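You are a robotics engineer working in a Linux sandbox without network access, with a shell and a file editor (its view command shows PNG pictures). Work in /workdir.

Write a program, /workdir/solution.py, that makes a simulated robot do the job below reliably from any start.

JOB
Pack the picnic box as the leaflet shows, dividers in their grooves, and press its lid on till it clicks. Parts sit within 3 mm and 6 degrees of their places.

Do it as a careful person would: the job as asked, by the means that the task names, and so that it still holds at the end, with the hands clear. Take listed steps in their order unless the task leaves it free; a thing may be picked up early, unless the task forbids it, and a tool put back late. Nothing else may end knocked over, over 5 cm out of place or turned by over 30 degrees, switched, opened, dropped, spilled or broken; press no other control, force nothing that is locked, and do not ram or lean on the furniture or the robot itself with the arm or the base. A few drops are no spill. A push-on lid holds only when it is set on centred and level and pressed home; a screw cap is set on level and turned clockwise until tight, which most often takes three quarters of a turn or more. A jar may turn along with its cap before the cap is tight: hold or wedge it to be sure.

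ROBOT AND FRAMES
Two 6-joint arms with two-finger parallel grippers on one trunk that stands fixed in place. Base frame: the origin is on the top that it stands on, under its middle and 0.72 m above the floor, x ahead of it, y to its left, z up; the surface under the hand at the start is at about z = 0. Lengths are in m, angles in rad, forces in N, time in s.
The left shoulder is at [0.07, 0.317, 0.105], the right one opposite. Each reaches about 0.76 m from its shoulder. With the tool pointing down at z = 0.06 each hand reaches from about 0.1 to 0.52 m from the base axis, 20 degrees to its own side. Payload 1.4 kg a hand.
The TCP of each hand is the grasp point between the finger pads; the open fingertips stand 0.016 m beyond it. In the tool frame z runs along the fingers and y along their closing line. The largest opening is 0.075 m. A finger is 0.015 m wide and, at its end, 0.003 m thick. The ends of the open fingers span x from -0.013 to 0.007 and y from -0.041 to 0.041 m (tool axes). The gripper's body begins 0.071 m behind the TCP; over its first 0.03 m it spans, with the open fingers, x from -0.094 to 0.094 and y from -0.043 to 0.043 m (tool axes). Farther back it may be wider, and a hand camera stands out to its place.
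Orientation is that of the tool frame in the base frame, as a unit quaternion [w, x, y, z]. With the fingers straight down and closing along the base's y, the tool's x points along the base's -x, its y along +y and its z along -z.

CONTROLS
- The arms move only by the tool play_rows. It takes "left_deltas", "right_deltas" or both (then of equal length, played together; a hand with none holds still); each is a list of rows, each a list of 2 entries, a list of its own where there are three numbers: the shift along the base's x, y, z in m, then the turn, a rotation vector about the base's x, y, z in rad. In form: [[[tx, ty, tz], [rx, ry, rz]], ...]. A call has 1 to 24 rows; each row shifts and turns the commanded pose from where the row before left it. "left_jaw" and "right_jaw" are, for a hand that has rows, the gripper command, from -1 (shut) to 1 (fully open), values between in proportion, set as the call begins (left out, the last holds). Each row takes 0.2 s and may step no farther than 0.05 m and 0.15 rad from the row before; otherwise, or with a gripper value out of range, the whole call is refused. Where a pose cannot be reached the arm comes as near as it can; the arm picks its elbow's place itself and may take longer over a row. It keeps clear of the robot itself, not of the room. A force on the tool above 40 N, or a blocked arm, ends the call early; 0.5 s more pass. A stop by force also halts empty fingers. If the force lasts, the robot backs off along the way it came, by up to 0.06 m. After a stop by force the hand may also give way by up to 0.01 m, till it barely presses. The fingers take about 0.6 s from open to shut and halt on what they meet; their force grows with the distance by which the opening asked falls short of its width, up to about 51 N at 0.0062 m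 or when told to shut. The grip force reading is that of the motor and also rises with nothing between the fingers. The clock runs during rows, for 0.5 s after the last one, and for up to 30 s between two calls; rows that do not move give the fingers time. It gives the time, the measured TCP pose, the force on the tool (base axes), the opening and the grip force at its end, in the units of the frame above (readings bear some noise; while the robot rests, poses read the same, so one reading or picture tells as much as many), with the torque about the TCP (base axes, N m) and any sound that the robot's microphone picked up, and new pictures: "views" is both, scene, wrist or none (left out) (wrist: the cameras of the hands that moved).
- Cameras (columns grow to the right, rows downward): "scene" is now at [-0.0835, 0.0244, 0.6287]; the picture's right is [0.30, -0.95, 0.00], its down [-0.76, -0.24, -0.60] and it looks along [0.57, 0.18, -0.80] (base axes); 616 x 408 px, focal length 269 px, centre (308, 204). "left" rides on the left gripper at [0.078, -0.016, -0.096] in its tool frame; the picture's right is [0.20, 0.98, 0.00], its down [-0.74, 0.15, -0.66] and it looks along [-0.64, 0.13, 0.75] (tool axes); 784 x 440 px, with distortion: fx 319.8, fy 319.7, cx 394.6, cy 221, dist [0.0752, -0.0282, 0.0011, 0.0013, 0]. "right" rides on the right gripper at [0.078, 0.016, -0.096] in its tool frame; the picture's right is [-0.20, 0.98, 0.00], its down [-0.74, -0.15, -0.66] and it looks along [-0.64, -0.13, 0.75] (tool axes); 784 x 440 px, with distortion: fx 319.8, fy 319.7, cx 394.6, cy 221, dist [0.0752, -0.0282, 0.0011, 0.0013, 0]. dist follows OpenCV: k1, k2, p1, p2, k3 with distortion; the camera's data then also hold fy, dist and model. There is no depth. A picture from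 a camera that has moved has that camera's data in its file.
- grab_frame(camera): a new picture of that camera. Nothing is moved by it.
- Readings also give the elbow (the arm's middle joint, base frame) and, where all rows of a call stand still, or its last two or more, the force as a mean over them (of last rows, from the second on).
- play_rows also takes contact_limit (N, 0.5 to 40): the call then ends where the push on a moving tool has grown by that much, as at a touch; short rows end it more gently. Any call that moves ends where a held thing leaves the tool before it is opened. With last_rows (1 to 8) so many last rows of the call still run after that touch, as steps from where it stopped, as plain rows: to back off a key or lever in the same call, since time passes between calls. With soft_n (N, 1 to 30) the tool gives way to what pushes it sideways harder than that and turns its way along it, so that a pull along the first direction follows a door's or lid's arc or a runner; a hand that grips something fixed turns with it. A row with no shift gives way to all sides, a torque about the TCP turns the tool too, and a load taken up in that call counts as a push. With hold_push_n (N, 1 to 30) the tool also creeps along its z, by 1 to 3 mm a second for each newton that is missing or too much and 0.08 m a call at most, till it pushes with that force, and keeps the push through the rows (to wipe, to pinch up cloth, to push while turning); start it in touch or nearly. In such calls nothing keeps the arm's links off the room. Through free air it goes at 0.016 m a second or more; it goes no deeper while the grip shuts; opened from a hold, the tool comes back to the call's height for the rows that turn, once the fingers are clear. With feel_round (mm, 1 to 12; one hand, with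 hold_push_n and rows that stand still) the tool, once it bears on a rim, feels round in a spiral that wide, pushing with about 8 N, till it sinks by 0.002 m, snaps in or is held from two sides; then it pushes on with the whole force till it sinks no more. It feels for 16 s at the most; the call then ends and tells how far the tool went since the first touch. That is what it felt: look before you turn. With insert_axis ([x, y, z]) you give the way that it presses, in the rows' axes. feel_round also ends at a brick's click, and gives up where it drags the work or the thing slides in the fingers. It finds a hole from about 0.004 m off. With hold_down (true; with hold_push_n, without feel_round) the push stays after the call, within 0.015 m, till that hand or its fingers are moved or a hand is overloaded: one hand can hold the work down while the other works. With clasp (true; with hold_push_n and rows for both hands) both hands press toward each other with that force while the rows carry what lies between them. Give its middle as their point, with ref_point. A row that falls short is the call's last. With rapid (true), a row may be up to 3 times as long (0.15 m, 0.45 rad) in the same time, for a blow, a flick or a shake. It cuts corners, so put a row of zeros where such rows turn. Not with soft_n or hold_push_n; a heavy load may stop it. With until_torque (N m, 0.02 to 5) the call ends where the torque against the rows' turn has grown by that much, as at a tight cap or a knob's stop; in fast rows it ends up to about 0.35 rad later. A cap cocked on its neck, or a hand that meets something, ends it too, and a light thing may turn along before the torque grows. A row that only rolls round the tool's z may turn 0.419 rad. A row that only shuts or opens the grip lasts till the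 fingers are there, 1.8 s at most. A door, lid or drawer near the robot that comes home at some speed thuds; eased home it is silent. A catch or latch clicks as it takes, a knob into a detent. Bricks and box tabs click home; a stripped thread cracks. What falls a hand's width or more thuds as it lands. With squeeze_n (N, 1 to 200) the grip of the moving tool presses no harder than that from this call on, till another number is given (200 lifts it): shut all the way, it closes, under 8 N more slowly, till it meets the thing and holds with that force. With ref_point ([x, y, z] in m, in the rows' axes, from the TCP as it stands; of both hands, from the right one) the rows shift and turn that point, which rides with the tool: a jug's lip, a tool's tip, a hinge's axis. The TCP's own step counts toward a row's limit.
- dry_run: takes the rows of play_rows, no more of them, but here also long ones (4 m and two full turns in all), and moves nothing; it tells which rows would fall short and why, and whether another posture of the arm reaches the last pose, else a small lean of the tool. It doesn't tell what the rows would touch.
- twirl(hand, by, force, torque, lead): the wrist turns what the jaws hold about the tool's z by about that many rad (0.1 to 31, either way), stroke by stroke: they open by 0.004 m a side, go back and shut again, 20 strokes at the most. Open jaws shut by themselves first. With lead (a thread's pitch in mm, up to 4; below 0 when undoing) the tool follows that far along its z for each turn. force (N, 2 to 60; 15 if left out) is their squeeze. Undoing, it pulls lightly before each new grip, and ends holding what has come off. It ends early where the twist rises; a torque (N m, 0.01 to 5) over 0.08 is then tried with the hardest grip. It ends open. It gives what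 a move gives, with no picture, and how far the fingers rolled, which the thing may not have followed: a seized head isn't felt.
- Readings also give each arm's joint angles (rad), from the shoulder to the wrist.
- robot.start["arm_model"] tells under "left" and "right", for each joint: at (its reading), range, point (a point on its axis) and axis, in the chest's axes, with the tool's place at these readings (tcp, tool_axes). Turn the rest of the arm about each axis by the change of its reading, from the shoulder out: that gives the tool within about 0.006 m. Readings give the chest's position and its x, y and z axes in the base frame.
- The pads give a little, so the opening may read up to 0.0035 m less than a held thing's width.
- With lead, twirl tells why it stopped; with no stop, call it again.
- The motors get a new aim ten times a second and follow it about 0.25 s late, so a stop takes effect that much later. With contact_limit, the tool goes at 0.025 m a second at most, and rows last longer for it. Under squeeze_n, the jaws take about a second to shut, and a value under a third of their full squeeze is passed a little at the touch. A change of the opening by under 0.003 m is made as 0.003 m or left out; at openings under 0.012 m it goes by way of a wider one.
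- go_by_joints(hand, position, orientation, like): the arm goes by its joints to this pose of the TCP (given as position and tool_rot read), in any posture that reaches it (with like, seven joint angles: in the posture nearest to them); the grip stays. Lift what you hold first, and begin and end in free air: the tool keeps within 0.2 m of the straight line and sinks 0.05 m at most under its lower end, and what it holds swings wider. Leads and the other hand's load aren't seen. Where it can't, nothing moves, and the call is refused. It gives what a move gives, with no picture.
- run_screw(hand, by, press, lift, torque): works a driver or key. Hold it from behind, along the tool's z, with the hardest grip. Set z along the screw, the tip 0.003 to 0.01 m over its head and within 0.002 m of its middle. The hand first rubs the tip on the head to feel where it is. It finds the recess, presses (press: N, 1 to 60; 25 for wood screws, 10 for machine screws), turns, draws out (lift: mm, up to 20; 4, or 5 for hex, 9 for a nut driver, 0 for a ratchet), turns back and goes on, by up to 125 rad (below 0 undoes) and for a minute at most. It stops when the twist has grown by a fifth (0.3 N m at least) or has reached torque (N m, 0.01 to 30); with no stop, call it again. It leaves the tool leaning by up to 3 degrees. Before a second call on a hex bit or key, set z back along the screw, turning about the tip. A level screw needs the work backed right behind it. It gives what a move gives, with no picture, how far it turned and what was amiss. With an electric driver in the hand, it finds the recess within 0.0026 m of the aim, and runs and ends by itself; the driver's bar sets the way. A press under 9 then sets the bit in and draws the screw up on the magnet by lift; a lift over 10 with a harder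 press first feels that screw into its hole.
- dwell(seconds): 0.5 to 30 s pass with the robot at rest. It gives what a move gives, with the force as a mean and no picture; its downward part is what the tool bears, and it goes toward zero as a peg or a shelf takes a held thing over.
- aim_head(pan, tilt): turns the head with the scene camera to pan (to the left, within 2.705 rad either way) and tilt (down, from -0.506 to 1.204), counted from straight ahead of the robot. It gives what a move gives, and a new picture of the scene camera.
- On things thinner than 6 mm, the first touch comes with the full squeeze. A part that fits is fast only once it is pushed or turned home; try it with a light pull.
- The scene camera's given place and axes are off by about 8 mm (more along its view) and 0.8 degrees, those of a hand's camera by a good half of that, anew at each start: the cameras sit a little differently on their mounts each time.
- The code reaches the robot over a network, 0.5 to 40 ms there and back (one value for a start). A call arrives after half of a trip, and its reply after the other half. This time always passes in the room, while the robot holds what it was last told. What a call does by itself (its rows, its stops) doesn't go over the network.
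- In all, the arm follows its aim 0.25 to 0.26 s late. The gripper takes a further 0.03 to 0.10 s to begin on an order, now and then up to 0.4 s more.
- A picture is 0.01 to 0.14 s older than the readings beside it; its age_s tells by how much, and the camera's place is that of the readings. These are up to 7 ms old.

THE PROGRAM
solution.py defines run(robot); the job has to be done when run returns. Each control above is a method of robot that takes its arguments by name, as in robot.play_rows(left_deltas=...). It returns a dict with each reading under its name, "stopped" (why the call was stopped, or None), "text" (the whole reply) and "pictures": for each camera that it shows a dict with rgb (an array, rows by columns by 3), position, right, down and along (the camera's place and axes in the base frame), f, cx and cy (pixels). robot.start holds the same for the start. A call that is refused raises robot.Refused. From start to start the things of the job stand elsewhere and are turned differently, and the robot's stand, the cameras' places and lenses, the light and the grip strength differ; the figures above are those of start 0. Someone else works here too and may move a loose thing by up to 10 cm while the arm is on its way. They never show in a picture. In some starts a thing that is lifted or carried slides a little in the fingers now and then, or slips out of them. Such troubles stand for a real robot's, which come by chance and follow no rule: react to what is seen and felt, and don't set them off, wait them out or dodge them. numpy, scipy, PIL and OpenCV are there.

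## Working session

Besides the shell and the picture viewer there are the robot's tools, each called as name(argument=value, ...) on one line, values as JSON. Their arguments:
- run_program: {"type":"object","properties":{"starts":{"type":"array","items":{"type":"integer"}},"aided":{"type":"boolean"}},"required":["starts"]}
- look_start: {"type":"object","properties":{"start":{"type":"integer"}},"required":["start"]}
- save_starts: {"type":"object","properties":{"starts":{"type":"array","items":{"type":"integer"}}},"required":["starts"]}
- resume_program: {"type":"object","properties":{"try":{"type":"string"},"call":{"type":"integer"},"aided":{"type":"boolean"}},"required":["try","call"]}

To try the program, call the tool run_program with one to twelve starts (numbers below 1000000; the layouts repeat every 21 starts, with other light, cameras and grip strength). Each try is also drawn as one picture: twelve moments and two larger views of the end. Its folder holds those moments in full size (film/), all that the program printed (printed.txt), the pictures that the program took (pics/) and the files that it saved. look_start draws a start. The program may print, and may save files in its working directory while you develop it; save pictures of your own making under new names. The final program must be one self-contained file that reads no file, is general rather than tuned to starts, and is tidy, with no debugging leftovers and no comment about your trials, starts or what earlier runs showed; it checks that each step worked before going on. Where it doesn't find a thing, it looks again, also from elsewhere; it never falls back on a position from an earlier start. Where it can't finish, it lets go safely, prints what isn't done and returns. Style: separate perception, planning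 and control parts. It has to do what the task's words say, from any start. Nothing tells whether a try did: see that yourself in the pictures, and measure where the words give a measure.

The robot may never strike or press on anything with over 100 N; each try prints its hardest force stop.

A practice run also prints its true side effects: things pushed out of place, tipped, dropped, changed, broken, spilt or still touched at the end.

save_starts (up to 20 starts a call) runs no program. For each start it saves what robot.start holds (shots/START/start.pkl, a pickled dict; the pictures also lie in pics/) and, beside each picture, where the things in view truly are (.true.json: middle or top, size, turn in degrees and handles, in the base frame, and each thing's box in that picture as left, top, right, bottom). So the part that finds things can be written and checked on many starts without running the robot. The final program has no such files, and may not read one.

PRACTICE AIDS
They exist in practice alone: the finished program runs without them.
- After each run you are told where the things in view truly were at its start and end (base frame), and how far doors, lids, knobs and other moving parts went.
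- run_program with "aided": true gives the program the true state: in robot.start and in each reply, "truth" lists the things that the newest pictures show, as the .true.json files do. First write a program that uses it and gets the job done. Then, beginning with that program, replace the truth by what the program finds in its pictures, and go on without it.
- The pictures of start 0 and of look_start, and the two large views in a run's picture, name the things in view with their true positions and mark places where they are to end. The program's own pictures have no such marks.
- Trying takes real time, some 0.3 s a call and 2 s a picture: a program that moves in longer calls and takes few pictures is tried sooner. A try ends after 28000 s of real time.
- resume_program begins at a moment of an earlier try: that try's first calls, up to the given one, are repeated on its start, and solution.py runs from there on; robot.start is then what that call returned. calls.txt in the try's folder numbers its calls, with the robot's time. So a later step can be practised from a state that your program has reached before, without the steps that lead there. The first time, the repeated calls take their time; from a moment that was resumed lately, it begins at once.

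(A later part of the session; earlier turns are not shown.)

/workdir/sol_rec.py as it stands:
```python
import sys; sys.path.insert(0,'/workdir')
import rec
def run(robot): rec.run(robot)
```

```bash
cd /workdir; cat sol_rec.py > solution.py; cat src/b_parts.py; cat rec.py; cat lg.py
```

```text
# ======================================================================================
# Catalogue: the robot's build, the parts, and the plan on the leaflet
# ======================================================================================

# Hue in degrees, saturation (below 0 for cool hues) and value, as (none, full, full, none) bounds.
PAINTS = {
    "mat": (None, (-0.6, -0.45, 0.2, 0.33), (0.15, 0.25, 0.85, 1.0)),
    "paper": (None, (-0.3, -0.2, 0.25, 0.38), (0.4, 0.55, 2, 3)),
    "rice": (None, (-0.3, -0.2, 0.36, 0.5), (0.3, 0.45, 2, 3)),
    "grey": (None, (-0.6, -0.4, 0.5, 1.0), (-1, 0, 0.33, 0.48)),
    "dark": (None, None, (-1, 0, 0.2, 0.32)),
    "yellow": ((31, 37, 58, 66), (0.5, 0.68, 2, 3), (0.12, 0.22, 2, 3)),
    "rim": ((25, 33, 60, 75), (0.12, 0.5, 2, 3), (0.2, 0.32, 2, 3)),
    "orange": ((12, 18, 29, 34), (0.62, 0.76, 2, 3), (0.15, 0.28, 2, 3)),
    "red": ((-20, -10, 12, 19), (0.5, 0.64, 2, 3), (0.1, 0.2, 2, 3)),
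    "pink": ((-30, -15, 14, 23), (0.15, 0.25, 0.56, 0.68), (0.14, 0.28, 2, 3)),
    "lime": ((55, 63, 90, 105), (0.25, 0.38, 0.8, 0.95), (0.1, 0.2, 2, 3)),
    "green": ((58, 68, 125, 140), (0.35, 0.52, 2, 3), (0.06, 0.12, 0.65, 0.85)),
    "teal": ((140, 150, 180, 190), (-3, -2, -0.45, -0.3), (0.08, 0.15, 0.7, 0.9)),
    "blue": ((180, 195, 235, 250), (-3, -2, -0.28, -0.15), (0.05, 0.1, 0.55, 0.7)),
}
SHADES = {"rice": 1, "dark": -1, "grey": -1, "blue": -1}    # paints that are lighter or darker than what lies round them
MAT_COLOUR = np.array([150.0, 160.0, 160.0])


class Solid:
    """A convex piece, stacked from rounded rectangles (z, half x, half y, corner[, x, y]) in mm.

    With a wall it is hollow and open at the top. Its faces across y mirror their background, and so
    show no outline, when they are seen at a sine below its gloss. One that blends has the box's own paint.
    """

    def __init__(self, paint, layers, wall=0.0, at=(0, 0), capped=False, gloss=0.0, blends=False):
        self.paint, self.wall, self.capped, self.gloss, self.blends = paint, wall * MM, capped, gloss, blends
        self.layers = np.array([(*row, *at)[:6] for row in layers], float) * MM
        angle = np.concatenate([np.linspace(k, k + 1, 9) for k in range(4)]) * np.pi / 2
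        side = np.repeat([(1, 1), (-1, 1), (-1, -1), (1, -1)], 9, axis=0)
        ring = np.c_[np.cos(angle), np.sin(angle)]
        points = np.vstack([np.c_[side * (hx - r, hy - r) + ring * r + (x, y), np.full(36, z)]
                            for z, hx, hy, r, x, y in self.layers])
        hull = ConvexHull(points)
        self.points = points[hull.vertices]
        self.planes = np.unique(hull.equations.round(6), axis=0)
        self.low, self.high = points.min(0), points.max(0)
        self.centre, self.radius = (self.low + self.high) / 2, norm(self.high - self.low) / 2
        face, corner = np.nonzero(hull.neighbors > np.arange(len(hull.neighbors))[:, None])
        edges = points[hull.simplices[face[:, None], (corner[:, None] + (1, 2)) % 3]]
        sides = hull.equations[np.c_[face, hull.neighbors[face, corner]], :3]
        twist = (np.cross(sides[:, 0], sides[:, 1]) * (edges[:, 1] - edges[:, 0])).sum(1)
        sides[twist < 0] = sides[twist < 0, ::-1]
        self.edges, self.sides = edges[abs(twist) > 1e-8], sides[abs(twist) > 1e-8]
        z, hx, hy, r = layers[-1][:4]
        inset = wall - max(self.high[0] / MM - hx, 0)
        self.mouth = Solid(paint, [(z - k, hx - inset, hy - inset, r - inset) for k in (0.5, 0.4)]) if wall else None

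    def warped(self, warp):
        """A copy for the eye, deformed by an affine map."""
        other, back = copy.copy(self), inverse(warp)
        other.points, other.edges = carry(warp, self.points), carry(warp, self.edges)
        other.sides, other.planes = self.sides @ back[:3, :3], self.planes @ back
        other.mouth = self.mouth and self.mouth.warped(warp)
        return other

    def distance(self, points):
        """Signed distance of points from the surface."""
        z = points[..., 2]
        hx, hy, r, x, y = (np.interp(z, self.layers[:, 0], c) for c in self.layers.T[1:])
        side = _corner_distance(abs(points[..., 0] - x) - hx + r, abs(points[..., 1] - y) - hy + r) - r
        if self.wall:
            side = abs(side + self.wall / 2) - self.wall / 2
        return _corner_distance(side, np.maximum(z - self.high[2], self.low[2] - z))

    def blocks(self, eye, points, margin):
        """Which sight lines from the eye to the points pass through this piece."""
        room = margin - self.planes[:, :3] @ eye - self.planes[:, 3]
        rate = (points - eye) @ self.planes[:, :3].T
        with np.errstate(divide="ignore", invalid="ignore"):
            reach = room / rate
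        enter = np.where(rate < 0, reach, 0).max(1)
        hit = enter < np.where(rate > 0, reach, 1).min(1).clip(max=1)
        if self.wall:
            entry = eye + (points - eye) * enter[:, None]
            hit &= self.distance(entry) < 2 * margin + 0.5 * MM
        return hit


def _corner_distance(a, b):
    return np.hypot(a.clip(0), b.clip(0)) + np.maximum(a, b).clip(max=0)


def block(paint, hx, hy, low, high, corner=0.0, edge=0.0, **more):
    """A box or cylinder whose top and bottom edges are rounded by edge."""
    arc = [(edge * (1 - np.cos(a)), edge * (1 - np.sin(a))) for a in np.linspace(0, np.pi / 2, 4 if edge else 1)]
    rows = [(low + up, cut) for up, cut in arc] + [(high - up, cut) for up, cut in arc[::-1]]
    return Solid(paint, [(z, hx - cut, hy - cut, max(corner - cut, 0)) for z, cut in rows], **more)


def lathe(paint, profile, **more):
    return Solid(paint, [(z, r, r, r) for z, r in profile], **more)


@dataclass(eq=False)
class Kind:
    """A sort of thing. Its origin is the middle of its foot; a flat one is held across its y axis."""
    name: str
    solids: list
    is_round: bool = False
    topples: tuple = ()     # angles about its y axis at which it can also rest
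    bites: tuple = ()       # heights in mm at which the pads may take it, the best first
    squeeze: float = 0.0    # grip force in N; soft food has none set, and is held by a slight dent

    def __post_init__(self):
        self.points = np.vstack([s.points for s in self.solids])
        self.half = self.points.max(0)[:2]
        self.height = self.points[:, 2].max()
        self.middle = np.array([0, 0, self.height / 2])
        self.radius = norm(self.points - self.middle).max()
        self.small = self.radius < 35 * MM
        self.mark = max(self.solids, key=lambda s: (s.paint in PAINTS, s.high[2]))    # the piece it is spotted by


def divider(name, paint, half):
    layers = [(0, half, 1.4, 0), (21.2, half, 1.4, 0), (34, half - 11.9, 1.4, 0)]
    return Kind(name, [Solid(paint, layers, gloss=0.4)], bites=(22, 26), squeeze=40)


def cup(name, paint):
    flutes, floor = lathe("clear", [(0, 17), (23, 22.4)], wall=4), lathe("floor", [(0.5, 16), (1.5, 16)])
    return Kind(name, [lathe(paint, [(0, 18), (22.7, 23.3)], wall=1.1), flutes, floor], True, bites=(14, 18), squeeze=4)


def cake(name, paint):
    profile = [(0, 12.5), (1, 13.4), (5, 14.3), (12, 14.9), (20, 14.6), (25, 14), (28, 12.6), (30, 10.2), (31, 4)]
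    return Kind(name, [lathe(paint, profile)], True, (90,), (17, 22, 24, 25.5))


def lid_rim():
    """Four bars, each the hull of the skirt that goes over the box and the flange that rests on it."""
    section = [(0, 0, 1.5), (6, 0, 5.6), (8.2, 0, 5.6), (9, 1.2, 5.6)]
    bars = []
    for side in (-1, 1):
        bars.append(Solid("rim", [(z, 96.7, (b - a) / 2, 0, 0, side * (72.7 - (a + b) / 2)) for z, a, b in section]))
        bars.append(Solid("rim", [(z, (b - a) / 2, 70.9, 0, side * (98.9 - (a + b) / 2), 0) for z, a, b in section]))
    return bars


# Pieces painted "plain" or "floor" hide what lies behind them but are not fitted; "clear" ones are only obstacles.
MAT = Kind("mat", [block("mat", 400, 150, 0, 6)])
LEAFLET = Kind("leaflet", [block("paper", 209, 1, 0, 297)])
RACK = Kind("rack", [block("plain", 102, 42, 0, 12)])
CLOTH = Kind("cloth", [block("clear", 65, 65, 0, 45, 65, 20)], True)
RIBS = [(89.6, 19, 2.4, 4.5), (-89.6, 19, 2.4, 4.5), (16, 12.2, 4.5, 2.8), (16, -63.5, 4.5, 2.5)]
BOX = Kind("box", [block("yellow", 95, 69, 0, 26, 5, 1, wall=3), block("floor", 91, 65, 1, 4)]
           + [block("clear", hx, hy, 3, 25, at=(x, y)) for x, y, hx, hy in RIBS])
LID = Kind("lid", [block("yellow", 25, 8, 30.8, 49, 3.2, 3.2), *lid_rim(), block("clear", 96, 70, 9, 31)],
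           bites=(40, 43), squeeze=45)
LONG_DIVIDER, SHORT_DIVIDER = divider("long divider", "green", 91.5), divider("short divider", "orange", 41)
ROLL = Kind("roll", [block("dark", 17.9, 17.9, 0, 30, 17.9, 0.4, capped=True), lathe("rice", [(29.9, 16.9), (30, 16.9)])],
            True, (90,), (17, 21, 23, 25))
BLUE_CUP, RED_CUP = cup("blue cup", "blue"), cup("red cup", "red")
PINK_CAKE, GREEN_CAKE = cake("pink cake", "pink"), cake("green cake", "lime")
OMELETTE = Kind("omelette", [block("yellow", 9.55, 21.1, 0, 29, 5, 4.8, blends=True)], False, (90,), (16, 20, 23))
BOTTLE = Kind("bottle", [lathe("dark", [(0, 9.2), (1.1, 10.3), (26, 10.3), (28, 8)]),
                         lathe("red", [(28, 6.9), (38, 6.9), (39, 6)])], True, (90,), (18, 22), 10)
TRUNK = [block("clear", 55, 55, 0, 50, 55), block("clear", 28, 28, 0, 600, 28)]
FOOT = [block("clear", 64, 64, 0, 150, 64), block("clear", 45, 105, 0, 15)]
FLOOR, CUP_FLOOR = 4 * MM, 4 * MM
DIVIDERS, CAKES = (LONG_DIVIDER, SHORT_DIVIDER), (PINK_CAKE, GREEN_CAKE)
RACK_FLOOR = 9 * MM
AROUND_MAT = np.mgrid[-0.45:0.46:0.03, -0.3:0.19:0.03, 0.02:0.03].reshape(3, -1).T     # where parts are looked for

# The leaflet, in its order: (part, place along and across the box in mm, turn in degrees).
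PLAN = [(LONG_DIVIDER, 0, 19, 0), (SHORT_DIVIDER, 16, -24.5, 90),
        (ROLL, -63, 43.5, 0), (ROLL, -21, 43.5, 0), (ROLL, 21, 43.5, 0), (ROLL, 63, 43.5, 0),
        (BLUE_CUP, -64, -25, 0), (RED_CUP, -13, -25, 0), (PINK_CAKE, -64, -25, 0), (GREEN_CAKE, -13, -25, 0),
        (OMELETTE, 32.3, -25, 0), (OMELETTE, 54.2, -25, 0), (BOTTLE, 79.5, -25, 0)]

# A finger's section along the tool's z, in mm: (z, back x, front x, inner y, outer y).
FINGER = np.array([(-62, -92, 7, 3.2, 24), (-47, -64, 7, 3.3, 23), (-32.4, -48, 5.7, 2.1, 16.9),
                   (-11.5, -29, 5.7, 0.7, 8), (2, -16.5, 5.7, -0.1, 5.5), (15.8, -3.2, 5.7, -0.1, 2.8)])
PALM = block("plain", 50, 46, -95, -62, at=(-45, 0))
LIMBS = [(1, block("plain", 33, 33, -50, 200, 33)), (1, block("plain", 50, 50, 170, 310, 50)),       # (link, piece)
         (2, block("plain", 50, 50, -50, 290, 50)), (3, block("plain", 60, 60, -110, 50, 60)),
         (5, block("plain", 90, 50, -110, 0, 20, at=(-70, 0)))]
OPEN = 75 * MM
BITE = np.array([-1.3, 0, 10.5]) * MM   # the spot on the pads that is brought to a part


def finger_solids(width):
    solids = []
    for side in (-1, 1):
        rows = [(z, (front - back) / 2, (outer - inner) / 2, 0, (front + back) / 2,
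                 side * (outer + inner + width / MM) / 2) for z, back, front, inner, outer in FINGER]
        solids += [Solid("grey" if low[0] > -40 else "plain", (low, high)) for low, high in zip(rows, rows[1:])]
    return solids + [PALM]


HANDS = ("left", "right")
DOWN = frame(np.diag([-1.0, 1.0, -1.0]))


class Linkage:
    """The kinematics of one arm; all methods also take stacks of poses or joint angles."""

    AXES = (2, 1, 1, 1, 0, 2)
    LOW = np.array([-2.5, -1.535, 0.45, -1.535, -1.535, -2.059])
    HIGH = np.array([2.5, 2.059, 3.054, 1.535, 1.535, 2.059])
    SHOULDER, UPPER, FORE, BEND, WRIST = (0.02, 0, 0.105), 0.264, 0.2522, 0.24, 0.074
    SPAN = 0.504
    TOOL = DOWN @ shift(0.0446, 0, 0.166)

    def __init__(self, model):
        self.base = np.r_[model["point"][0][:2], 0.0]

    def links(self, joints):
        angles = np.moveaxis(joints - (0, 0, self.BEND, np.pi - self.BEND, 0, 0), -1, 0)
        offsets = (self.base, self.SHOULDER, (0, 0, self.UPPER), (0, 0, self.FORE), (0, 0, -self.WRIST), (0, 0, 0))
        moves = [shift(*offset) @ turn(axis, angle) for offset, axis, angle in zip(offsets, self.AXES, angles)]
        return list(itertools.accumulate(moves, np.matmul))

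    def tool(self, joints):
        return self.links(joints)[-1] @ self.TOOL

    def _planar(self, pose):
        """The arm's swing, the wrist's pose and pitch in the arm's plane, and the forearm's end from the shoulder."""
        wrist = pose @ inverse(self.TOOL)
        x, y, z = np.moveaxis(wrist[..., :3, 3] - self.base, -1, 0)
        swing = np.arctan2(y, x)
        rest = turn(2, -swing) @ wrist
        pitch = np.arctan2(rest[..., 0, 2], rest[..., 2, 2])
        out = np.hypot(x, y) + self.WRIST * np.sin(pitch) - self.SHOULDER[0]
        return swing, rest, pitch, out, z + self.WRIST * np.cos(pitch) - self.SHOULDER[2]

    def overreach(self, pose):
        """The level shift that brings a pose near enough for the elbow to stay bent."""
        swing, _, _, out, up = self._planar(pose)
        excess = (out - np.sqrt((self.SPAN ** 2 - up ** 2).clip(0))).clip(0)
        return -excess[..., None] * np.stack([np.cos(swing), np.sin(swing), 0 * swing], -1)

    def joints(self, pose):
        swing, rest, pitch, out, up = self._planar(pose)
        cosine = (out ** 2 + up ** 2 - self.UPPER ** 2 - self.FORE ** 2) / (2 * self.UPPER * self.FORE)
        bend = np.arccos(np.clip(cosine, -1, 1))
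        lean = np.arctan2(out, up) - np.arctan2(self.FORE * np.sin(bend), self.UPPER + self.FORE * np.cos(bend))
        elbow = bend + self.BEND
        return np.stack([swing, lean, elbow, np.pi + pitch - lean - elbow, -np.arcsin(rest[..., 1, 2].clip(-1, 1)),
                         np.arctan2(rest[..., 1, 0], rest[..., 1, 1])], -1)

    def slack(self, pose):
        """The least distance of a joint from its limit at this pose; below 0 when out of reach."""
        joints = self.joints(pose)
        return np.minimum(joints - self.LOW, self.HIGH - joints).min(-1)


"""dev recorder: logs calls, snapshots the scene before each observe, checkpoints the packer."""
import pickle,io,os,time,sys,numpy as np
import main as M,cv2
cv2.setNumThreads(1)
np.set_printoptions(linewidth=200,suppress=True,precision=1)
SHARED={n:v for n,v in vars(M).items() if isinstance(v,(M.Kind,M.Solid))}
for n,v in list(SHARED.items()):
    if isinstance(v,M.Kind):
        SHARED[n+'.solids']=v.solids
IDS={id(v):n for n,v in SHARED.items()}
class P(pickle.Pickler):
    def persistent_id(s,o):
        if id(o) in IDS: return IDS[id(o)]
        if isinstance(o,Rec): return 'robot'
        if isinstance(o,(M.Picture,M.Match)): return 'none'
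class U(pickle.Unpickler):
    robot=None
    def persistent_load(s,k): return s.robot if k=='robot' else None if k=='none' else SHARED[k]
def save(o,f):
    with open(f,'wb') as h: P(h,4).dump(o)
def load(f,robot=None):
    u=U(open(f,'rb'));u.robot=robot;o=u.load()
    sc=o[0] if isinstance(o,tuple) else o.scene
    for h in sc.hands.values(): h.solids=M.finger_solids(h.width)
    for t in sc.things:
        t.solids=t.kind.solids
    sc.__dict__.setdefault('hints',{});sc.__dict__.setdefault('unsearched',np.ones(len(M.AROUND_MAT)))
    return o
EVENTS=('take','leave','jostle','lose','refute')
class Abort(Exception): pass
class Rec:
    setbacks=0;limit=99;calls=99999
    def __init__(s,robot,n=0):
        s.r=robot;s.start=robot.start;s.Refused=robot.Refused;s.n=n;s.clock=0;s.depth=0;os.makedirs('snap',exist_ok=True);s.f=open('log.pkl','wb');s.truth=robot.start.get('truth');s.keep('start',{},robot.start)
    def keep(s,name,kw,r):
        q={k:v for k,v in r.items() if k!='pictures'};pickle.dump((s.n,name,kw,q),s.f);s.f.flush();s.clock=r.get('clock',s.clock);s.truth=r.get('truth',s.truth)
    def __getattr__(s,name):
        def call(**kw):
            r=getattr(s.r,name)(**kw);s.n+=1;s.keep(name,kw,r);return r
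        return call
def install(rec):
    out=open('dev.txt','w');t0=time.time()
    def log(*a):
        print(f'{rec.n:4d} {rec.clock:6.1f} {time.time()-t0:5.0f}',*a,file=out,flush=True)
        rec.setbacks+=a[0]=='SETBACK'
        if a[0]=='=== ' and (rec.setbacks>=rec.limit or rec.n>rec.calls): raise Abort
    M.log=log
    obs=M.Scene.observe
    def observe(sc,name,data):
        save((sc,name,data,rec.truth),f'snap/{rec.n:04d}{name[0]}.pkl');t=time.process_time();obs(sc,name,data)
        log('  look',name,f'{time.process_time()-t:.1f}s',' | '.join(f'{k[:16]} {m.support:.2f}/{m.count}' if m else k for k,m in sc.fits if m or k=='WIDE'))
    M.Scene.observe=observe
    for nm in EVENTS:
        def wrap(nm,f):
            def g(sc,*a):
                rec.depth+=1
                if rec.depth==1: pickle.dump((rec.n,'event',nm,[('T',sc.things.index(x)) if isinstance(x,M.Thing) else ('H',x.name) if isinstance(x,M.Hand) else ('V',x) for x in a]),rec.f)
                try: return f(sc,*a)
                finally: rec.depth-=1
            return g
        if hasattr(M.Scene,nm): setattr(M.Scene,nm,wrap(nm,getattr(M.Scene,nm)))
    def checkpoint(pk,thing):
        log('=== ',thing.kind.name);save(pk,f'snap/cp{rec.n:04d}.pkl')
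    M.checkpoint=checkpoint
    return log
def start_no():
    import re
    for p in [os.getcwd()]+list(os.environ.values()):
        m=re.search(r'start(\d+)',p)
        if m: return int(m[1])
def run(robot,resume=None,only=None,limit=9,calls=900):
    rec=Rec(robot,int(resume[-8:-4]) if resume else 0);rec.limit=limit;rec.calls=calls;log=install(rec)
    try:
        if resume:
            pk=load(resume,rec);pk.finish()
        elif only is not None:
            pk=M.Packer(rec);pk.reviewed=True;pk.reviews=9;M.Packer.review=lambda s: s.locate(s.scene.box)
            for t in pk.scene.parts: t.packed=not any(k in t.kind.name for k in only)
            pk.run()
        else: M.run(rec)
    except Abort: print('ABORT')
    finally: log('end')
"""lg.py run[.start] [first last] : compact log"""
import sys,glob,re
n,_,s=sys.argv[1].partition('.');a=[int(x) for x in sys.argv[2:]]+[0,99999][len(sys.argv)-2:]
AB={'long divider':'LD','short divider':'SD','blue cup':'BC','red cup':'RC','pink cake':'PC','green cake':'GC','omelette':'OM','bottle':'BO'}
for d in sorted(glob.glob(f'/workdir/runs/{int(n):03d}_start{s or "*"}')):
    print('##',d.split('start')[-1],end='');last=None;rep=0;cur=''
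    out=[]
    for l in open(d+'/dev.txt'):
        m=re.match(r' *(\d+) +[\d.]+ +\d+ (.*)',l)
        if not m or not a[0]<=int(m[1])<=a[1]: continue
        t=m[2]
        for k,v in AB.items(): t=t.replace(k,v)
        t=re.sub(r'\s+',' ',t).replace('[ ','[').replace(' ]',']').strip()
        if t.startswith('==='): out.append([m[1],t[4:]])
        elif not out: continue
        elif t.startswith('pick'):
            q=re.match(r'pick \S+ (\w)\w+ \[(\S+) (\S+)\] \[(.*)\] tilt (\d+) (\w+)',t);out[-1].append(f'{q[1]}{q[5]}°'+('' if q[6]=='True' else '>'))
        elif t.startswith('DONE'):
            q=t.split(' ',3);out[-1].append('=aside' if q[2]=='inf' else f'={q[2]}'+(q[3] if float(q[2])>.6 else ''))
        elif t.startswith('BARRED'): out[-1].append('b')
        elif t.startswith('home'): out[-1].append('h'+t.split('[')[1].split()[0])
        elif t.startswith('PACKED'):
            q=float(t.split()[-1])
            if len(out)>1 and out[-2][-1].startswith('=') and q<.6: out.pop()
            else: out[-1].append(f'ok{q}')
        elif t.startswith('REVIEW'): out[-1].append(t[7:].replace('0.','.'))
        elif t.startswith('SETBACK'): out[-1].append('!'+t[8:38])
    for o in out:
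        k=' '.join(o[1:])
        if k==last: print('+',end='')
        else: print(f' | {o[0]} {k}',end='')
        last=k
    print()
```

```bash
cd /workdir; cat src/d_scene.py
```

```text
# ======================================================================================
# Perception: one joint belief about the arms, the cameras and the things
# ======================================================================================

class Belief:
    """A Gaussian over all the small errors; each user owns a slot of it."""

    def __init__(self):
        self.mean, self.cov = np.zeros(0), np.zeros((0, 0))

    def claim(self, sigma):
        slot = slice(len(self.mean), len(self.mean) + len(sigma))
        self.mean, self.cov = np.pad(self.mean, (0, len(sigma))), np.pad(self.cov, (0, len(sigma)))
        self.reset(slot, np.diag(sigma ** 2))
        return slot

    def reset(self, slot, covariance):
        self.fade(slot, np.zeros(len(covariance)), covariance)

    def fade(self, slot, keep, covariance):
        self.mean[slot] *= keep
        self.cov[slot] *= keep[:, None]
        self.cov[:, slot] *= keep
        self.cov[slot, slot] += covariance

    def update(self, slopes, information, pull):
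        """Take in evidence about slopes @ errors."""
        cross = self.cov @ slopes.T
        gain = cross @ np.linalg.inv(np.eye(len(pull)) + information @ slopes @ cross)
        self.mean += gain @ pull
        self.cov -= gain @ information @ cross.T
        self.cov = (self.cov + self.cov.T) / 2


class Node:
    """Something with an uncertain pose on its parent; without a parent it is on the table."""

    def __init__(self, belief, parent=None, base=None, sigma=np.zeros(6)):
        self.belief, self.parent, self.base = belief, parent, base
        self.slot = belief.claim(sigma)

    @property
    def local(self):
        return self.base @ twisted(self.belief.mean[self.slot])

    @property
    def pose(self):
        return self.parent.pose @ self.local if self.parent else self.local

    def slopes(self):
        """The twist of this node, about the base frame's origin, per error."""
        slopes = self.parent.slopes() if self.parent else np.zeros((6, len(self.belief.mean)))
        slopes[:, self.slot] += adjoint(self.pose)
        return slopes


class Thing(Node):
    """A part or an obstacle. It is known once found, and sure once seen from close by."""

    def __init__(self, belief, kind):
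        super().__init__(belief)
        self.kind, self.solids = kind, kind.solids
        self.sure, self.seen, self.missed = False, -1, -1
        self.packed = False     # checked in its place, and left alone since

    @property
    def known(self):
        return self.base is not None

    @property
    def lost(self):
        return not self.known or self.missed > self.seen

    @property
    def middle(self):
        return (self.pose @ shift(*self.kind.middle))[:3, 3]

    def put(self, pose, sigma, parent=None):
        """Start afresh at a pose, with deviations about the middle in the parent's axes."""
        self.parent, self.base = parent, inverse(parent.pose) @ pose if parent else pose
        self.belief.reset(self.slot, doubt(self.kind, self.base, sigma))
        self.solids = self.kind.solids

    def squash(self, factor):
        """Note that the fingers which hold it press it thinner by a factor."""
        axis = self.local[1, :3]
        warp = frame(np.eye(3) + (factor - 1) * np.outer(axis, axis), self.kind.middle)
        self.solids = [solid.warped(warp @ shift(*-self.kind.middle)) for solid in self.kind.solids]

    def loosen(self, sigma):
        self.belief.fade(self.slot, np.ones(6), doubt(self.kind, self.base, sigma))


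def doubt(kind, pose, sigma):
    change = adjoint(frame(pose[:3, :3].T, kind.middle))
    return change @ np.diag(sigma ** 2) @ change.T


class Hand:
    """Where a tool truly is: its reading, bent by joint offsets, sag, play and the arm's footing."""

    PLAY = np.full(6, 0.2 * DEG)
    MASSES = np.array([1.2, 1.0, 0.4, 1.2])     # upper arm, forearm, wrist, gripper
    SHARES = np.array([[0, .5, .5, 0, 0, 0], [0, 0, .5, .5, 0, 0], [0, 0, 0, 1, 0, 0], [0, 0, 0, 0, 0, 1]])
    BORNE = np.arange(6)[:, None] <= np.array([1, 2, 3, 5])

    def __init__(self, belief, name, start):
        self.belief, self.name, self.parent = belief, name, None
        self.linkage = Linkage(start["arm_model"][name])
        self.footing = belief.claim(spread(7, 0.8))
        self.offsets = belief.claim(np.full(6, 1.5 * DEG))
        self.softness = belief.claim(np.array([0, 3, 4, 10, 10, 10]) * 1e-3)
        self.play = belief.claim(self.PLAY)
        self.joints = self.width = self.held = self.girth = None
        self.read(start)
        mount = inverse(self.reading) @ camera_pose(start["pictures"][name])
        self.camera = Node(belief, self, mount, spread(3.3, 0.4))

    def read(self, reply):
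        w, *xyz = reply[self.name + "_tool_rot"]
        self.reading = frame(Rotation.from_quat([*xyz, w]).as_matrix(), reply[self.name + "_position"])
        self.force, self.grip = np.array(reply[self.name + "_wrist_force"]), reply[self.name + "_gripper_force"]
        joints, width = self.linkage.joints(self.reading), reply[self.name + "_grip_width"]
        if self.joints is not None:
            moved = (abs(joints - self.joints) - 0.0005).clip(0)
            keep = np.exp(-moved / 0.08)
            self.belief.fade(self.play, keep, np.diag(self.PLAY ** 2 * (1 - keep ** 2 + 0.3 * moved.any())))
        if self.width is None or abs(width - self.width) > 0.25 * MM:
            self.width, self.solids = width, finger_solids(width)
        self.joints = joints
        self.axes, self.loads = self._mechanics(joints)
        self._cache = None, None

    def _mechanics(self, joints):
        """The joints' unit twists and the torque that gravity puts on each."""
        links = self.linkage.links(joints)
        points = np.stack([link[..., :3, 3] for link in links], -2)
        axes = np.stack([link[..., :3, axis] for link, axis in zip(links, Linkage.AXES)], -2)
        weights = self.SHARES @ points
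        weights[..., 3, :] -= 0.07 * axes[..., 5, :]
        levers = weights[..., None, :, :] - points[..., None, :]
        torques = 9.8 * (levers[..., 0] * axes[..., 1:2] - levers[..., 1] * axes[..., 0:1])
        return np.concatenate([np.cross(points, axes), axes], -1), (torques * self.BORNE) @ self.MASSES

    def truth(self, reading):
        """The true tool pose at a reading, or at a stack of them."""
        mean, joints = self.belief.mean, self.linkage.joints(reading)
        bent = joints + mean[self.offsets] + mean[self.play] + mean[self.softness] * self._mechanics(joints)[1]
        base = shift(*self.linkage.base)
        footing = base @ twisted(mean[self.footing]) @ inverse(base)
        return footing @ self.linkage.tool(bent) @ inverse(self.linkage.tool(joints)) @ reading

    def reading_for(self, pose, rounds=3):
        """The reading at which the tool is truly at a pose."""
        reading = pose
        for _ in range(rounds):
            reading = reading @ inverse(self.truth(reading)) @ pose
        return reading

    @property
    def pose(self):
        key = self.belief.mean.tobytes()
        if self._cache[0] != key:
            self._cache = key, self.truth(self.reading)
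        return self._cache[1]

    def slopes(self):
        slopes = np.zeros((6, len(self.belief.mean)))
        slopes[:, self.footing] = adjoint(shift(*self.linkage.base))
        slopes[:, self.offsets] = slopes[:, self.play] = self.axes.T
        slopes[:, self.softness] = self.axes.T * self.loads
        return slopes


def camera_pose(data):
    axes = np.array([data["right"], data["down"], data["along"]], float).T
    return frame(Rotation.from_matrix(axes).as_matrix(), data["position"])


def heading(pose):
    return np.arctan2(pose[1, 0], pose[0, 0])


def resting(kind, pose, point):
    """The pose moved so that the thing rests on the level of a point, with its middle above that point."""
    points = carry(pose, kind.points)
    middle = carry(pose, kind.middle[None])[0]
    return shift(point[0] - middle[0], point[1] - middle[1], point[2] - points[:, 2].min()) @ pose


def in_sight(kind):
    """How far the hand's camera is trusted with each way of shifting in the fingers; it sees a divider edge on."""
    return np.array([0.2, 1, 0.5, 1, 0.05, 1]) if kind in DIVIDERS else np.ones(6)


def pinched(kind, held, planned):
    """A thing's pose in the tool's frame once the pads have centred it and turned it flat against them."""
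    axis = held[:3, :3] @ planned[1, :3]
    if kind.is_round:
        axis = np.array([0, 1, 0]) - held[:3, 2] * held[1, 2]
    swing = np.cross(axis / norm(axis), (0, 1, 0))
    held = shift(*BITE) @ twisted(np.r_[0, 0, 0, swing]) @ shift(*-BITE) @ held
    return shift(y=-carry(held, kind.middle[None])[0, 1]) @ held


class Scene:
    """Finds and follows everything on the table in the pictures it is given."""

    def __init__(self, start):
        self.belief = belief = Belief()
        self.hands = {name: Hand(belief, name, start) for name in HANDS}
        self.cameras = {name: hand.camera for name, hand in self.hands.items()}
        self.cameras["scene"] = Node(belief, sigma=spread(np.array([8, 8, 14]), 0.9))
        self.gains = dict.fromkeys(self.cameras, np.array([0.95, 1.0, 1.12]))
        self.mat, self.box, self.leaflet, self.rack, self.cloth, self.lid = (
            Thing(belief, kind) for kind in (MAT, BOX, LEAFLET, RACK, CLOTH, LID))
        self.parts = [Thing(belief, kind) for kind, *_ in PLAN]
        self.things = [self.mat, self.box, *self.parts, self.lid, self.leaflet, self.rack, self.cloth]
        self.count, self.focus = 0, None
        self.hints = {}         # by kind, the points where the scene camera has seen its paint
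        self.unsearched = np.ones(len(AROUND_MAT))      # the odds that a missing thing has been overlooked there
        self.phantoms = []      # (kind, point) that a close look did not bear out

    def read(self, reply):
        for hand in self.hands.values():
            hand.read(reply)

    def take(self, hand, thing, planned, width, pose=None):
        """Note that a hand has closed on a thing of some width, about as planned (thing in the tool's frame)."""
        held = pinched(thing.kind, inverse(hand.pose) @ (thing.pose if pose is None else pose), planned)
        turns = np.array([2, 3, 2]) if thing.kind.small else np.array([0.7, 0.7, 0.4])
        thing.put(hand.pose @ held, spread(np.array([1.2, 0.3, 0.7]), turns) * in_sight(thing.kind), hand)
        hand.held, hand.girth = thing, width

    def seat(self, hand, level):
        """Note that what a hand holds has been pushed flat against the floor of the box."""
        thing = hand.held
        there = inverse(self.box.pose) @ thing.pose
        pose = self.box.pose @ resting(thing.kind, turn(2, heading(there)), (*carry(there, thing.kind.middle[None])[0, :2], level))
        self.take(hand, thing, inverse(hand.pose) @ pose, hand.girth, pose)

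    def leave(self, hand, parent, level):
        """Note that a hand has let go of what it held, on a level in the box or on the table."""
        thing, hand.held = hand.held, None
        pose, sigma = thing.pose, spread(2, 4)
        if abs(pose[2, 2]) > 0.9:
            upright = turn(2, heading(pose)) @ turn(0, np.pi * (pose[2, 2] < 0))
            pose = resting(thing.kind, upright, (*thing.middle[:2], level))
            sigma = spread(np.array([1.5, 1.5, 0.4]), np.array([1.2, 1.2, 3]) * (1 if thing.kind.small else 0.4))
        thing.put(pose, sigma, parent)
        if parent:
            self.jostle()

    def lose(self, thing):
        """Note that a thing is no longer where it was believed to be."""
        if isinstance(thing.parent, Hand):
            thing.parent.held = None
            thing.put(resting(thing.kind, thing.pose, thing.middle * (1, 1, 0)), spread(20, 20))
        if thing.sure:
            self.unsearched = 1 + 9.0 * (norm(carry(self.mat.pose, AROUND_MAT) - thing.middle) < 0.13)
        thing.sure, thing.seen, thing.missed = False, -1, self.count

    def refute(self, thing):
        """Note that what was taken for a thing from afar is something else."""
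        self.phantoms.append((thing.kind, thing.middle))
        self.lose(thing)
        if thing is not self.box:
            thing.parent = thing.base = None

    def shows(self, thing):
        """Whether the last picture showed a thing where it is now believed to be."""
        return thing.seen == self.count

    def jostle(self):
        """Allow for the box, and for what is in it, having been touched."""
        self.box.loosen(spread(np.array([0.6, 0.6, 0]), np.array([0, 0, 0.3])))
        for thing in self.parts:
            if thing.parent is self.box and thing.kind.small:
                thing.loosen(spread(np.array([0.4, 0.4, 0.1]), np.array([0.3, 0.3, 1])))

    def observe(self, name, data):
        """Update the belief with one picture."""
        self.count += 1
        for hand, thing in ((hand, hand.held) for hand in self.hands.values() if hand.held):
            thing.loosen(spread(np.array([0.2, 0.05, 0.2]), np.array([0.1, 0.5, 0.1])) * in_sight(thing.kind))
            if not thing.kind.squeeze:
                thing.squash(np.clip((hand.width + 0.4 * MM) / hand.girth, 0.6, 1))
        self.picture, self.camera = Picture(data, self.gains[name]), self.cameras[name]
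        self.close = name != "scene"
        self.fits = []  #DEV
        if not self.close:
            self.camera.base = camera_pose(data)
            if not self.mat.known:
                self._find_mat()
        if not self.mat.known or (self.close and not self.leaflet.known):
            return
        if self._balance(name):
            self.picture = Picture(data, self.gains[name])
        self._calibrate()
        self._regain()
        for thing in (self.mat, self.box, *self.parts, self.lid):
            if thing.known and (thing.sure or (not thing.lost and (not self.close or thing in (self.mat, self.box)))):
                self._follow(thing)
        if not self.close and not self.leaflet.known:
            self._find_surroundings()
        sought = [t for t in (self.box, self.lid, *self.parts)
                  if (t.lost or (self.close and not t.sure)) and not isinstance(t.parent, Hand)]
        for kind in dict.fromkeys(t.kind for t in sought):
            self._search([t for t in sought if t.kind is kind])
        if not self.rack.sure:
            self._find_rack()
        if self.focus and self.focus.lost:
            self._note_searched()

    # ---- what a picture should show ---------------------------------------------------

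    def _others(self, *but):
        """Everything else that can hide a thing, as (solid, pose in the camera's frame)."""
        view = inverse(self.camera.pose)
        nodes = [t for t in self.things if t.known and t is not self.mat] + list(self.hands.values())
        nodes = [node for node in nodes if node not in but]
        poses = [view @ node.pose for node in nodes]
        return [(solid, pose) for node, pose in zip(nodes, poses) for solid in node.solids if solid.paint != "clear"]
< truncated lines 324-403 >
...(6)):
        """Fit a thing near where it is believed to be, allowing it to have strayed by a slack."""
        pose, _, covariance = self._relation(thing)
        covariance = covariance + doubt(thing.kind, thing.base, slack)
        outline = Outline(self.picture, thing.solids, pose, others)
        if len(outline) < 16:
            return None
        moves = outline.slopes(pose)
        reach = 3 * np.sqrt(((moves @ covariance) * moves).sum(1)).max()
        starts = [None]
        if reach > 6 and thing.kind is not MAT:
            starts = [slide_onto(self.picture, thing.solids, pose, others, min(reach, 70))[0]]
        if thing.kind in DIVIDERS and slack.any():
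            starts += [pose @ shift(k * slack[0]) for k in (-2, -1, 1, 2)]
        if thing.kind.mark.blends and slack.any():
            starts += [pose @ shift(x * MM, y * MM) for x, y in ((0, 0), (2, 0), (-2, 0), (0, 2), (0, -2))]
        if thing is self.box and self.close:    # its rims have several edges side by side
            starts += [pose @ shift(x * MM, y * MM) for x, y in ((0, 0), (3, 0), (-3, 0), (0, 3), (0, -3))]
        best = None
        for match in filter(None, (fit(self.picture, thing.solids, pose, covariance, others, s) for s in starts)):
            if best is None or match.support > best.support + 0.015:
                best = match
            if best.support > 0.965:
                break
        return best

    def _slacks(self, thing):
        """The ways in which a thing may have strayed unnoticed, each with the support below which it is tried."""
        if thing is self.box:
            return [(spread(np.array([k, k, 0.3]), np.array([0.3, 0.3, 1.5 + k / 4])), 0.88) for k in (3, 22)]
        if isinstance(thing.parent, Hand):
            return [(spread(np.array([k / 2, 0.3, k]), np.array([0.5, 6, 0.5])) * in_sight(thing.kind), 0.8) for k in (3, 7)]
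        flat, at_stake = np.array([1, 1, 0.05, 0.03, 0.03, 1]), thing is self.focus
        if thing.parent is self.box and thing.kind.small:
            return [(flat * spread(3, 6), 0.7), (spread(4, 10), 0.5 * at_stake)]
        if thing is self.mat or (thing.kind in DIVIDERS and thing.parent is self.box):
            return [(spread(3, 6), 0.7 * at_stake)]
        level, bound = flat if thing.kind in DIVIDERS else 1, 0.75 if thing.kind.small else 0.88
        return [(level * spread(3, 6), bound), (level * spread(9, 14), bound * at_stake)]

    def _follow(self, thing):
        kind = thing.kind
        distance = norm(thing.middle - self.camera.pose[:3, 3])
        if (thing.packed and kind.small) or (thing.sure and not self.close) or (self.close and distance > 0.26 + 2 * kind.radius):
            return
        others, strayed = self._others(thing), np.zeros(6)
        match = self._track(thing, others)
        steady = thing.parent is not None and kind is not LID
        for slack, bound in self._slacks(thing):
            if match and match.support < bound and match.count > 24 and self.close:
                wider, gain = self._track(thing, others, slack), (1.5 if steady else 1.1) / np.sqrt(match.count)
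                if wider and wider.support > max(0.65, match.support + gain) and wider.count > 0.7 * match.count:
                    match, strayed = wider, slack
                    self.fits.append(("WIDE", None))  #DEV
        self.fits.append((kind.name, match))  #DEV
        if match and match.support > (0.35 if kind is MAT and not self.close else 0.45 if isinstance(thing.parent, Hand) else 0.55):
            thing.loosen(strayed + spread(0.08, 0.2) * kind.small)
            pose, slopes, _ = self._relation(thing)
            self._accept(match, slopes, pose, kind.middle, kind.radius)
            thing.seen, thing.sure = self.count, thing.sure or self.close
        elif match and match.count > (45 if steady else 30) and match.support < 0.3 and not thing.packed:
            thing.missed = self.count

    # ---- finding things ---------------------------------------------------------------

    def _find_mat(self):
        """The mat is the cool rectangle on the warm table that bears the box; its y axis points ahead."""
        cell, (_, saturation, value) = 0.005, self.picture.hsv
        span = np.arange(-200, 201) * cell
        grid = np.stack(np.meshgrid(span, span, [MAT.height]), -1)[:, :, 0]
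        pixels = self.picture.pixels(carry(inverse(self.camera.pose), grid))
        coolness = probe((1 - saturation / 0.35).clip(0, 1) * (value > 0.25), pixels) * self.picture.shows(pixels)
        yellow = probe(self.picture.paint("yellow"), pixels) * self.picture.shows(pixels)
        length, width = np.round(2 * MAT.half / cell).astype(int)
        best = 0.25, None
        for yaw in range(-180, 0, 3):
            spin = cv2.getRotationMatrix2D((200, 200), yaw, 1)
            plan, box = (cv2.warpAffine(image.astype("f4"), spin, image.shape) for image in (coolness, yellow))
            band, ends = cv2.blur(plan, (length, 5)), cv2.blur(plan, (5, width))
            sides = np.maximum(*(np.roll(band, k * (width // 2 + 3), 0) for k in (-1, 1)))
            ends = np.maximum(*(np.roll(ends, k * (length // 2 + 3), 1) for k in (-1, 1)))
            borne = cv2.dilate(cv2.blur(box, (30, 22)), np.ones((width // 3, length // 2)))
            score = (cv2.blur(plan, (length, width)) - 0.7 * sides - 0.3 * ends) * (borne / 0.6).clip(0, 1)
            row, column = np.unravel_index(score.argmax(), score.shape)
            if score.max() > best[0]:
                best = score.max(), turn(2, yaw * DEG) @ shift(span[column], span[row])
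        print(best[0]) if PRINT else 0  #DEV
        if best[1] is not None:
            self.mat.put(best[1], spread(np.array([20, 20, 0.1]), np.array([0.01, 0.01, 3])))

    def on_mat(self, point):
        """How far a point lies inside the mat's edge, seen from above."""
        return (MAT.half - abs(carry(inverse(self.mat.pose), np.atleast_2d(point))[:, :2])).min(1)

    def level(self, point):
        return MAT.height * np.clip(0.5 + self.on_mat(point)[0] / 0.03, 0, 1)

    def in_box(self, point):
        return self.box.known and (abs(carry(inverse(self.box.pose), point[None])[0, :2]) < BOX.half).all()

    def _rest(self, kind, lean, yaw, point):
        """The pose, and the doubt about it, of a thing at rest with its middle over a point."""
        inside, boxed = self.on_mat(point)[0], kind is not BOX and self.in_box(point)
        astride = abs(inside) < (kind.radius + 10 * MM if kind.small else 25 * MM)
        level = RACK_FLOOR if kind in DIVIDERS and not boxed else self.level(point)
        level += boxed * (BOX.height - 4 * MM if kind is LID else FLOOR)
        pose = resting(kind, turn(2, yaw) @ turn(1, lean * DEG), (point[0], point[1], level))
        tilt = 12 if lean or boxed or (astride and kind.small) else 3 if astride or kind.small else 0.3
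        return pose, spread(np.array([10, 10, 10 if boxed else 3 if astride else 0.5]), np.array([tilt, tilt, 12]))

    def _candidates(self, kind, wanted):
        """Points over which lies a patch of a kind's topmost paint that nothing else accounts for."""
        mark, size = kind.mark, np.sort(kind.mark.high - kind.mark.low)
        view = inverse(self.camera.pose)
        screen = [(LEAFLET.solids[0], view @ self.leaflet.pose)]
        if not self.close and kind is ROLL:     # the arms are black and white too
            screen += self._limbs()
        owners = [(solid, view @ other.pose) for other in self.things
                  if not other.lost and other not in wanted and any(s.paint == mark.paint for s in other.solids)
                  and not (kind is LID and self.close and self.in_box(other.middle))
                  for solid in other.solids if solid.paint != "clear"]
        mask = self.picture.paint(mark.paint) > 0.5
        for points, area in self._blobs(mask, mark.centre[2] + 4 * MM, 40 if self.close else 3):
            point, seen = points.mean(0), carry(view, points)
            u, v, _ = carry(inverse(self.mat.pose), point[None])[0]
            if (0.08 < area / (size[1] * size[2]) < 3 and abs(u) < 0.6 and -0.4 < v < 0.3
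                    and 0.06 < min(norm(point - hand.linkage.base) for hand in self.hands.values()) < 0.85
                    and norm(point[:2]) > 65 * MM
                    and not (self.cloth.known and norm((point - self.cloth.middle)[:2]) < 0.055)
                    and (not self.close or norm(seen.mean(0)) < 0.3 + kind.radius)
                    and hidden(seen, screen, 3 * MM).mean() < 0.5 and hidden(2 * seen, owners, 2 * MM).mean() < 0.6):
                yield point

    def _recognise(self, kind, point, others):
        """Try a kind over a point in each of its ways of resting; gives the best (merit, pose, sigma, match)."""
        view, eye = inverse(self.camera.pose), self.camera.pose[:3, 3]
        reach = np.clip(kind.radius * self.picture.focal[0] / norm(carry(view, point[None])[0]) / 2, 3, 30)
        trials, found = [], []
        for lean in (0, *kind.topples):
            step = 15 if not kind.small else 30 if self.close else 45
            yaws = range(-90, 90, step) if not kind.is_round else range(0, 360, step) if lean else [0]
            for yaw in yaws:
                pose, sigma = self._rest(kind, lean, heading(self.mat.pose) + yaw * DEG, point)
                mark = carry(pose, kind.mark.centre[None])[0]
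                pose[:3, 3] += eye + (point - eye) * (mark[2] - eye[2]) / (point[2] - eye[2]) - mark
                slid, score = slide_onto(self.picture, kind.solids, view @ pose, others, reach)
                trials.append((score + 0.1 * (lean == 0), pose, sigma, slid))
        for score, pose, sigma, slid in sorted(trials, key=lambda trial: -trial[0])[:4 if self.close else 2]:
            if kind in DIVIDERS and self.close and abs(slid[:3, 1] @ slid[:3, 3]) < 0.25 * norm(slid[:3, 3]):
                break   # seen end on, its ends are too easily mistaken
            slopes = adjoint(inverse(pose)) @ self.camera.slopes()
            covariance = doubt(kind, pose, sigma) + slopes @ self.belief.cov @ slopes.T
            match = fit(self.picture, kind.solids, view @ pose, covariance, others, slid) if score > 0.15 else None
            if match and match.count > 20 and match.contrast > 0.3:
                found.append((match.support + match.contrast + 0.05 * (pose[2, 2] > 0.9), pose, sigma, match))
        return max(found, key=lambda entry: entry[0], default=(0,))

    def _worth_a_try(self, point, wanted):
        """A patch is examined if it lies where a wanted thing should be, or could be in the hand's way."""
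        if not self.close and any(kind is wanted[0].kind and norm((p - point)[:2]) < 0.03 for kind, p in self.phantoms):
            return False
        if any(t.known and norm((t.middle - point)[:2]) < 25 * MM + t.kind.radius / 3 for t in wanted):
            return True
        lost = [t for t in wanted if t.lost]
        if self.box in lost:
            return True
        if self.focus in lost:
            return self.close or self.focus.parent is self.box or not self.in_box(point)
        handy = not self.close or norm((self.camera.parent.pose[:3, 3] - point)[:2]) < 0.12
        return bool(lost) and handy and not self.in_box(point)

    def _search(self, wanted):
        """Look for things of one kind that are unknown, gone from their place or not yet seen from close by."""
        kind, others = wanted[0].kind, self._others(*wanted)
        points = [point for point in self._candidates(kind, wanted) if self._worth_a_try(point, wanted)]
        if kind.mark.blends and self.close and self.focus in wanted and self.focus.parent is self.box:
            points += [self.focus.middle + (x, y, 0) for x, y in itertools.product((0, -0.02, 0.02), repeat=2)]
        found = [self._recognise(kind, point, others) for point in points]
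        if not self.close:
            self.hints.setdefault(kind, []).extend(points)
        taken = [t.middle for t in self.parts if t.kind is kind and not t.lost and t not in wanted]
        for merit, pose, sigma, match in sorted((f for f in found if f[0] > 1.0), key=lambda entry: -entry[0]):
            middle = (self.camera.pose @ match.pose @ shift(*kind.middle))[:3, 3]
            there = [t for t in wanted if t.known and norm(t.middle - middle) < 15 * MM + kind.radius]
            lost = [t for t in wanted if t.lost]
            thing = min(there or lost, key=lambda t: norm(t.middle - middle) if t.known else 0.12, default=None)
            if thing and all(norm(middle - other) > min(kind.half) for other in taken):
                self.fits.append((kind.name + " found %.2f" % merit, match))  #DEV
                thing.put(pose, sigma, self.box if kind is not BOX and self.in_box(middle) else None)
                self._accept(match, self._relation(thing)[1], inverse(self.camera.pose) @ pose, kind.middle, kind.radius)
                thing.seen, thing.missed = self.count, -1
                thing.sure = self.close and (thing is self.focus and match.support > 0.92 if kind in DIVIDERS else match.support > 0.75)
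                wanted.remove(thing)
                taken.append(middle)

    def _note_searched(self):
        points = carry(inverse(self.camera.pose) @ self.mat.pose, AROUND_MAT)
        shown = self.picture.shows(self.picture.pixels(points), 25) & (points[:, 2] > 0)
        shown &= ~hidden(points, self._others() + ([] if self.close else self._limbs()), 10 * MM)
        self.unsearched[shown] *= np.where(norm(points[shown]) < 0.28, 0.1, 1) if self.close else 0.65

    def _find_surroundings(self):
        """The leaflet leans behind the mat, and a cloth may lie near it."""
        behind, sigma = self.mat.pose @ shift(y=0.18) @ turn(0, -30 * DEG), spread(np.array([15, 15, 1]), 1)
        match = fit(self.picture, LEAFLET.solids, inverse(self.camera.pose) @ behind, doubt(LEAFLET, behind, sigma), [])
        self.fits.append(("leaflet", match))  #DEV
        self.leaflet.put(self.camera.pose @ match.pose if match and match.support > 0.5 else behind, sigma, self.mat)
        patches = [(area, points.mean(0)) for points, area in self._blobs(self.picture.paint("teal") > 0.5, 0.025, 60)
                   if self.on_mat(points.mean(0))[0] > -0.3]
        if patches:
            self.cloth.put(shift(*max(patches, key=lambda patch: patch[0])[1][:2]), spread(5, 1), self.mat)

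    def _find_rack(self):
        """The rack lies under the two dividers while they stand side by side."""
        long, short = self.parts[:2]
        if long.known and short.known and not (long.parent or short.parent) and norm(long.middle - short.middle) < 0.06:
            x, y, _ = (long.middle + short.middle) / 2
            self.rack.put(shift(x, y, MAT.height) @ turn(2, heading(long.pose)), spread(1, 1), self.mat)
            self.rack.sure = long.sure and short.sure
```

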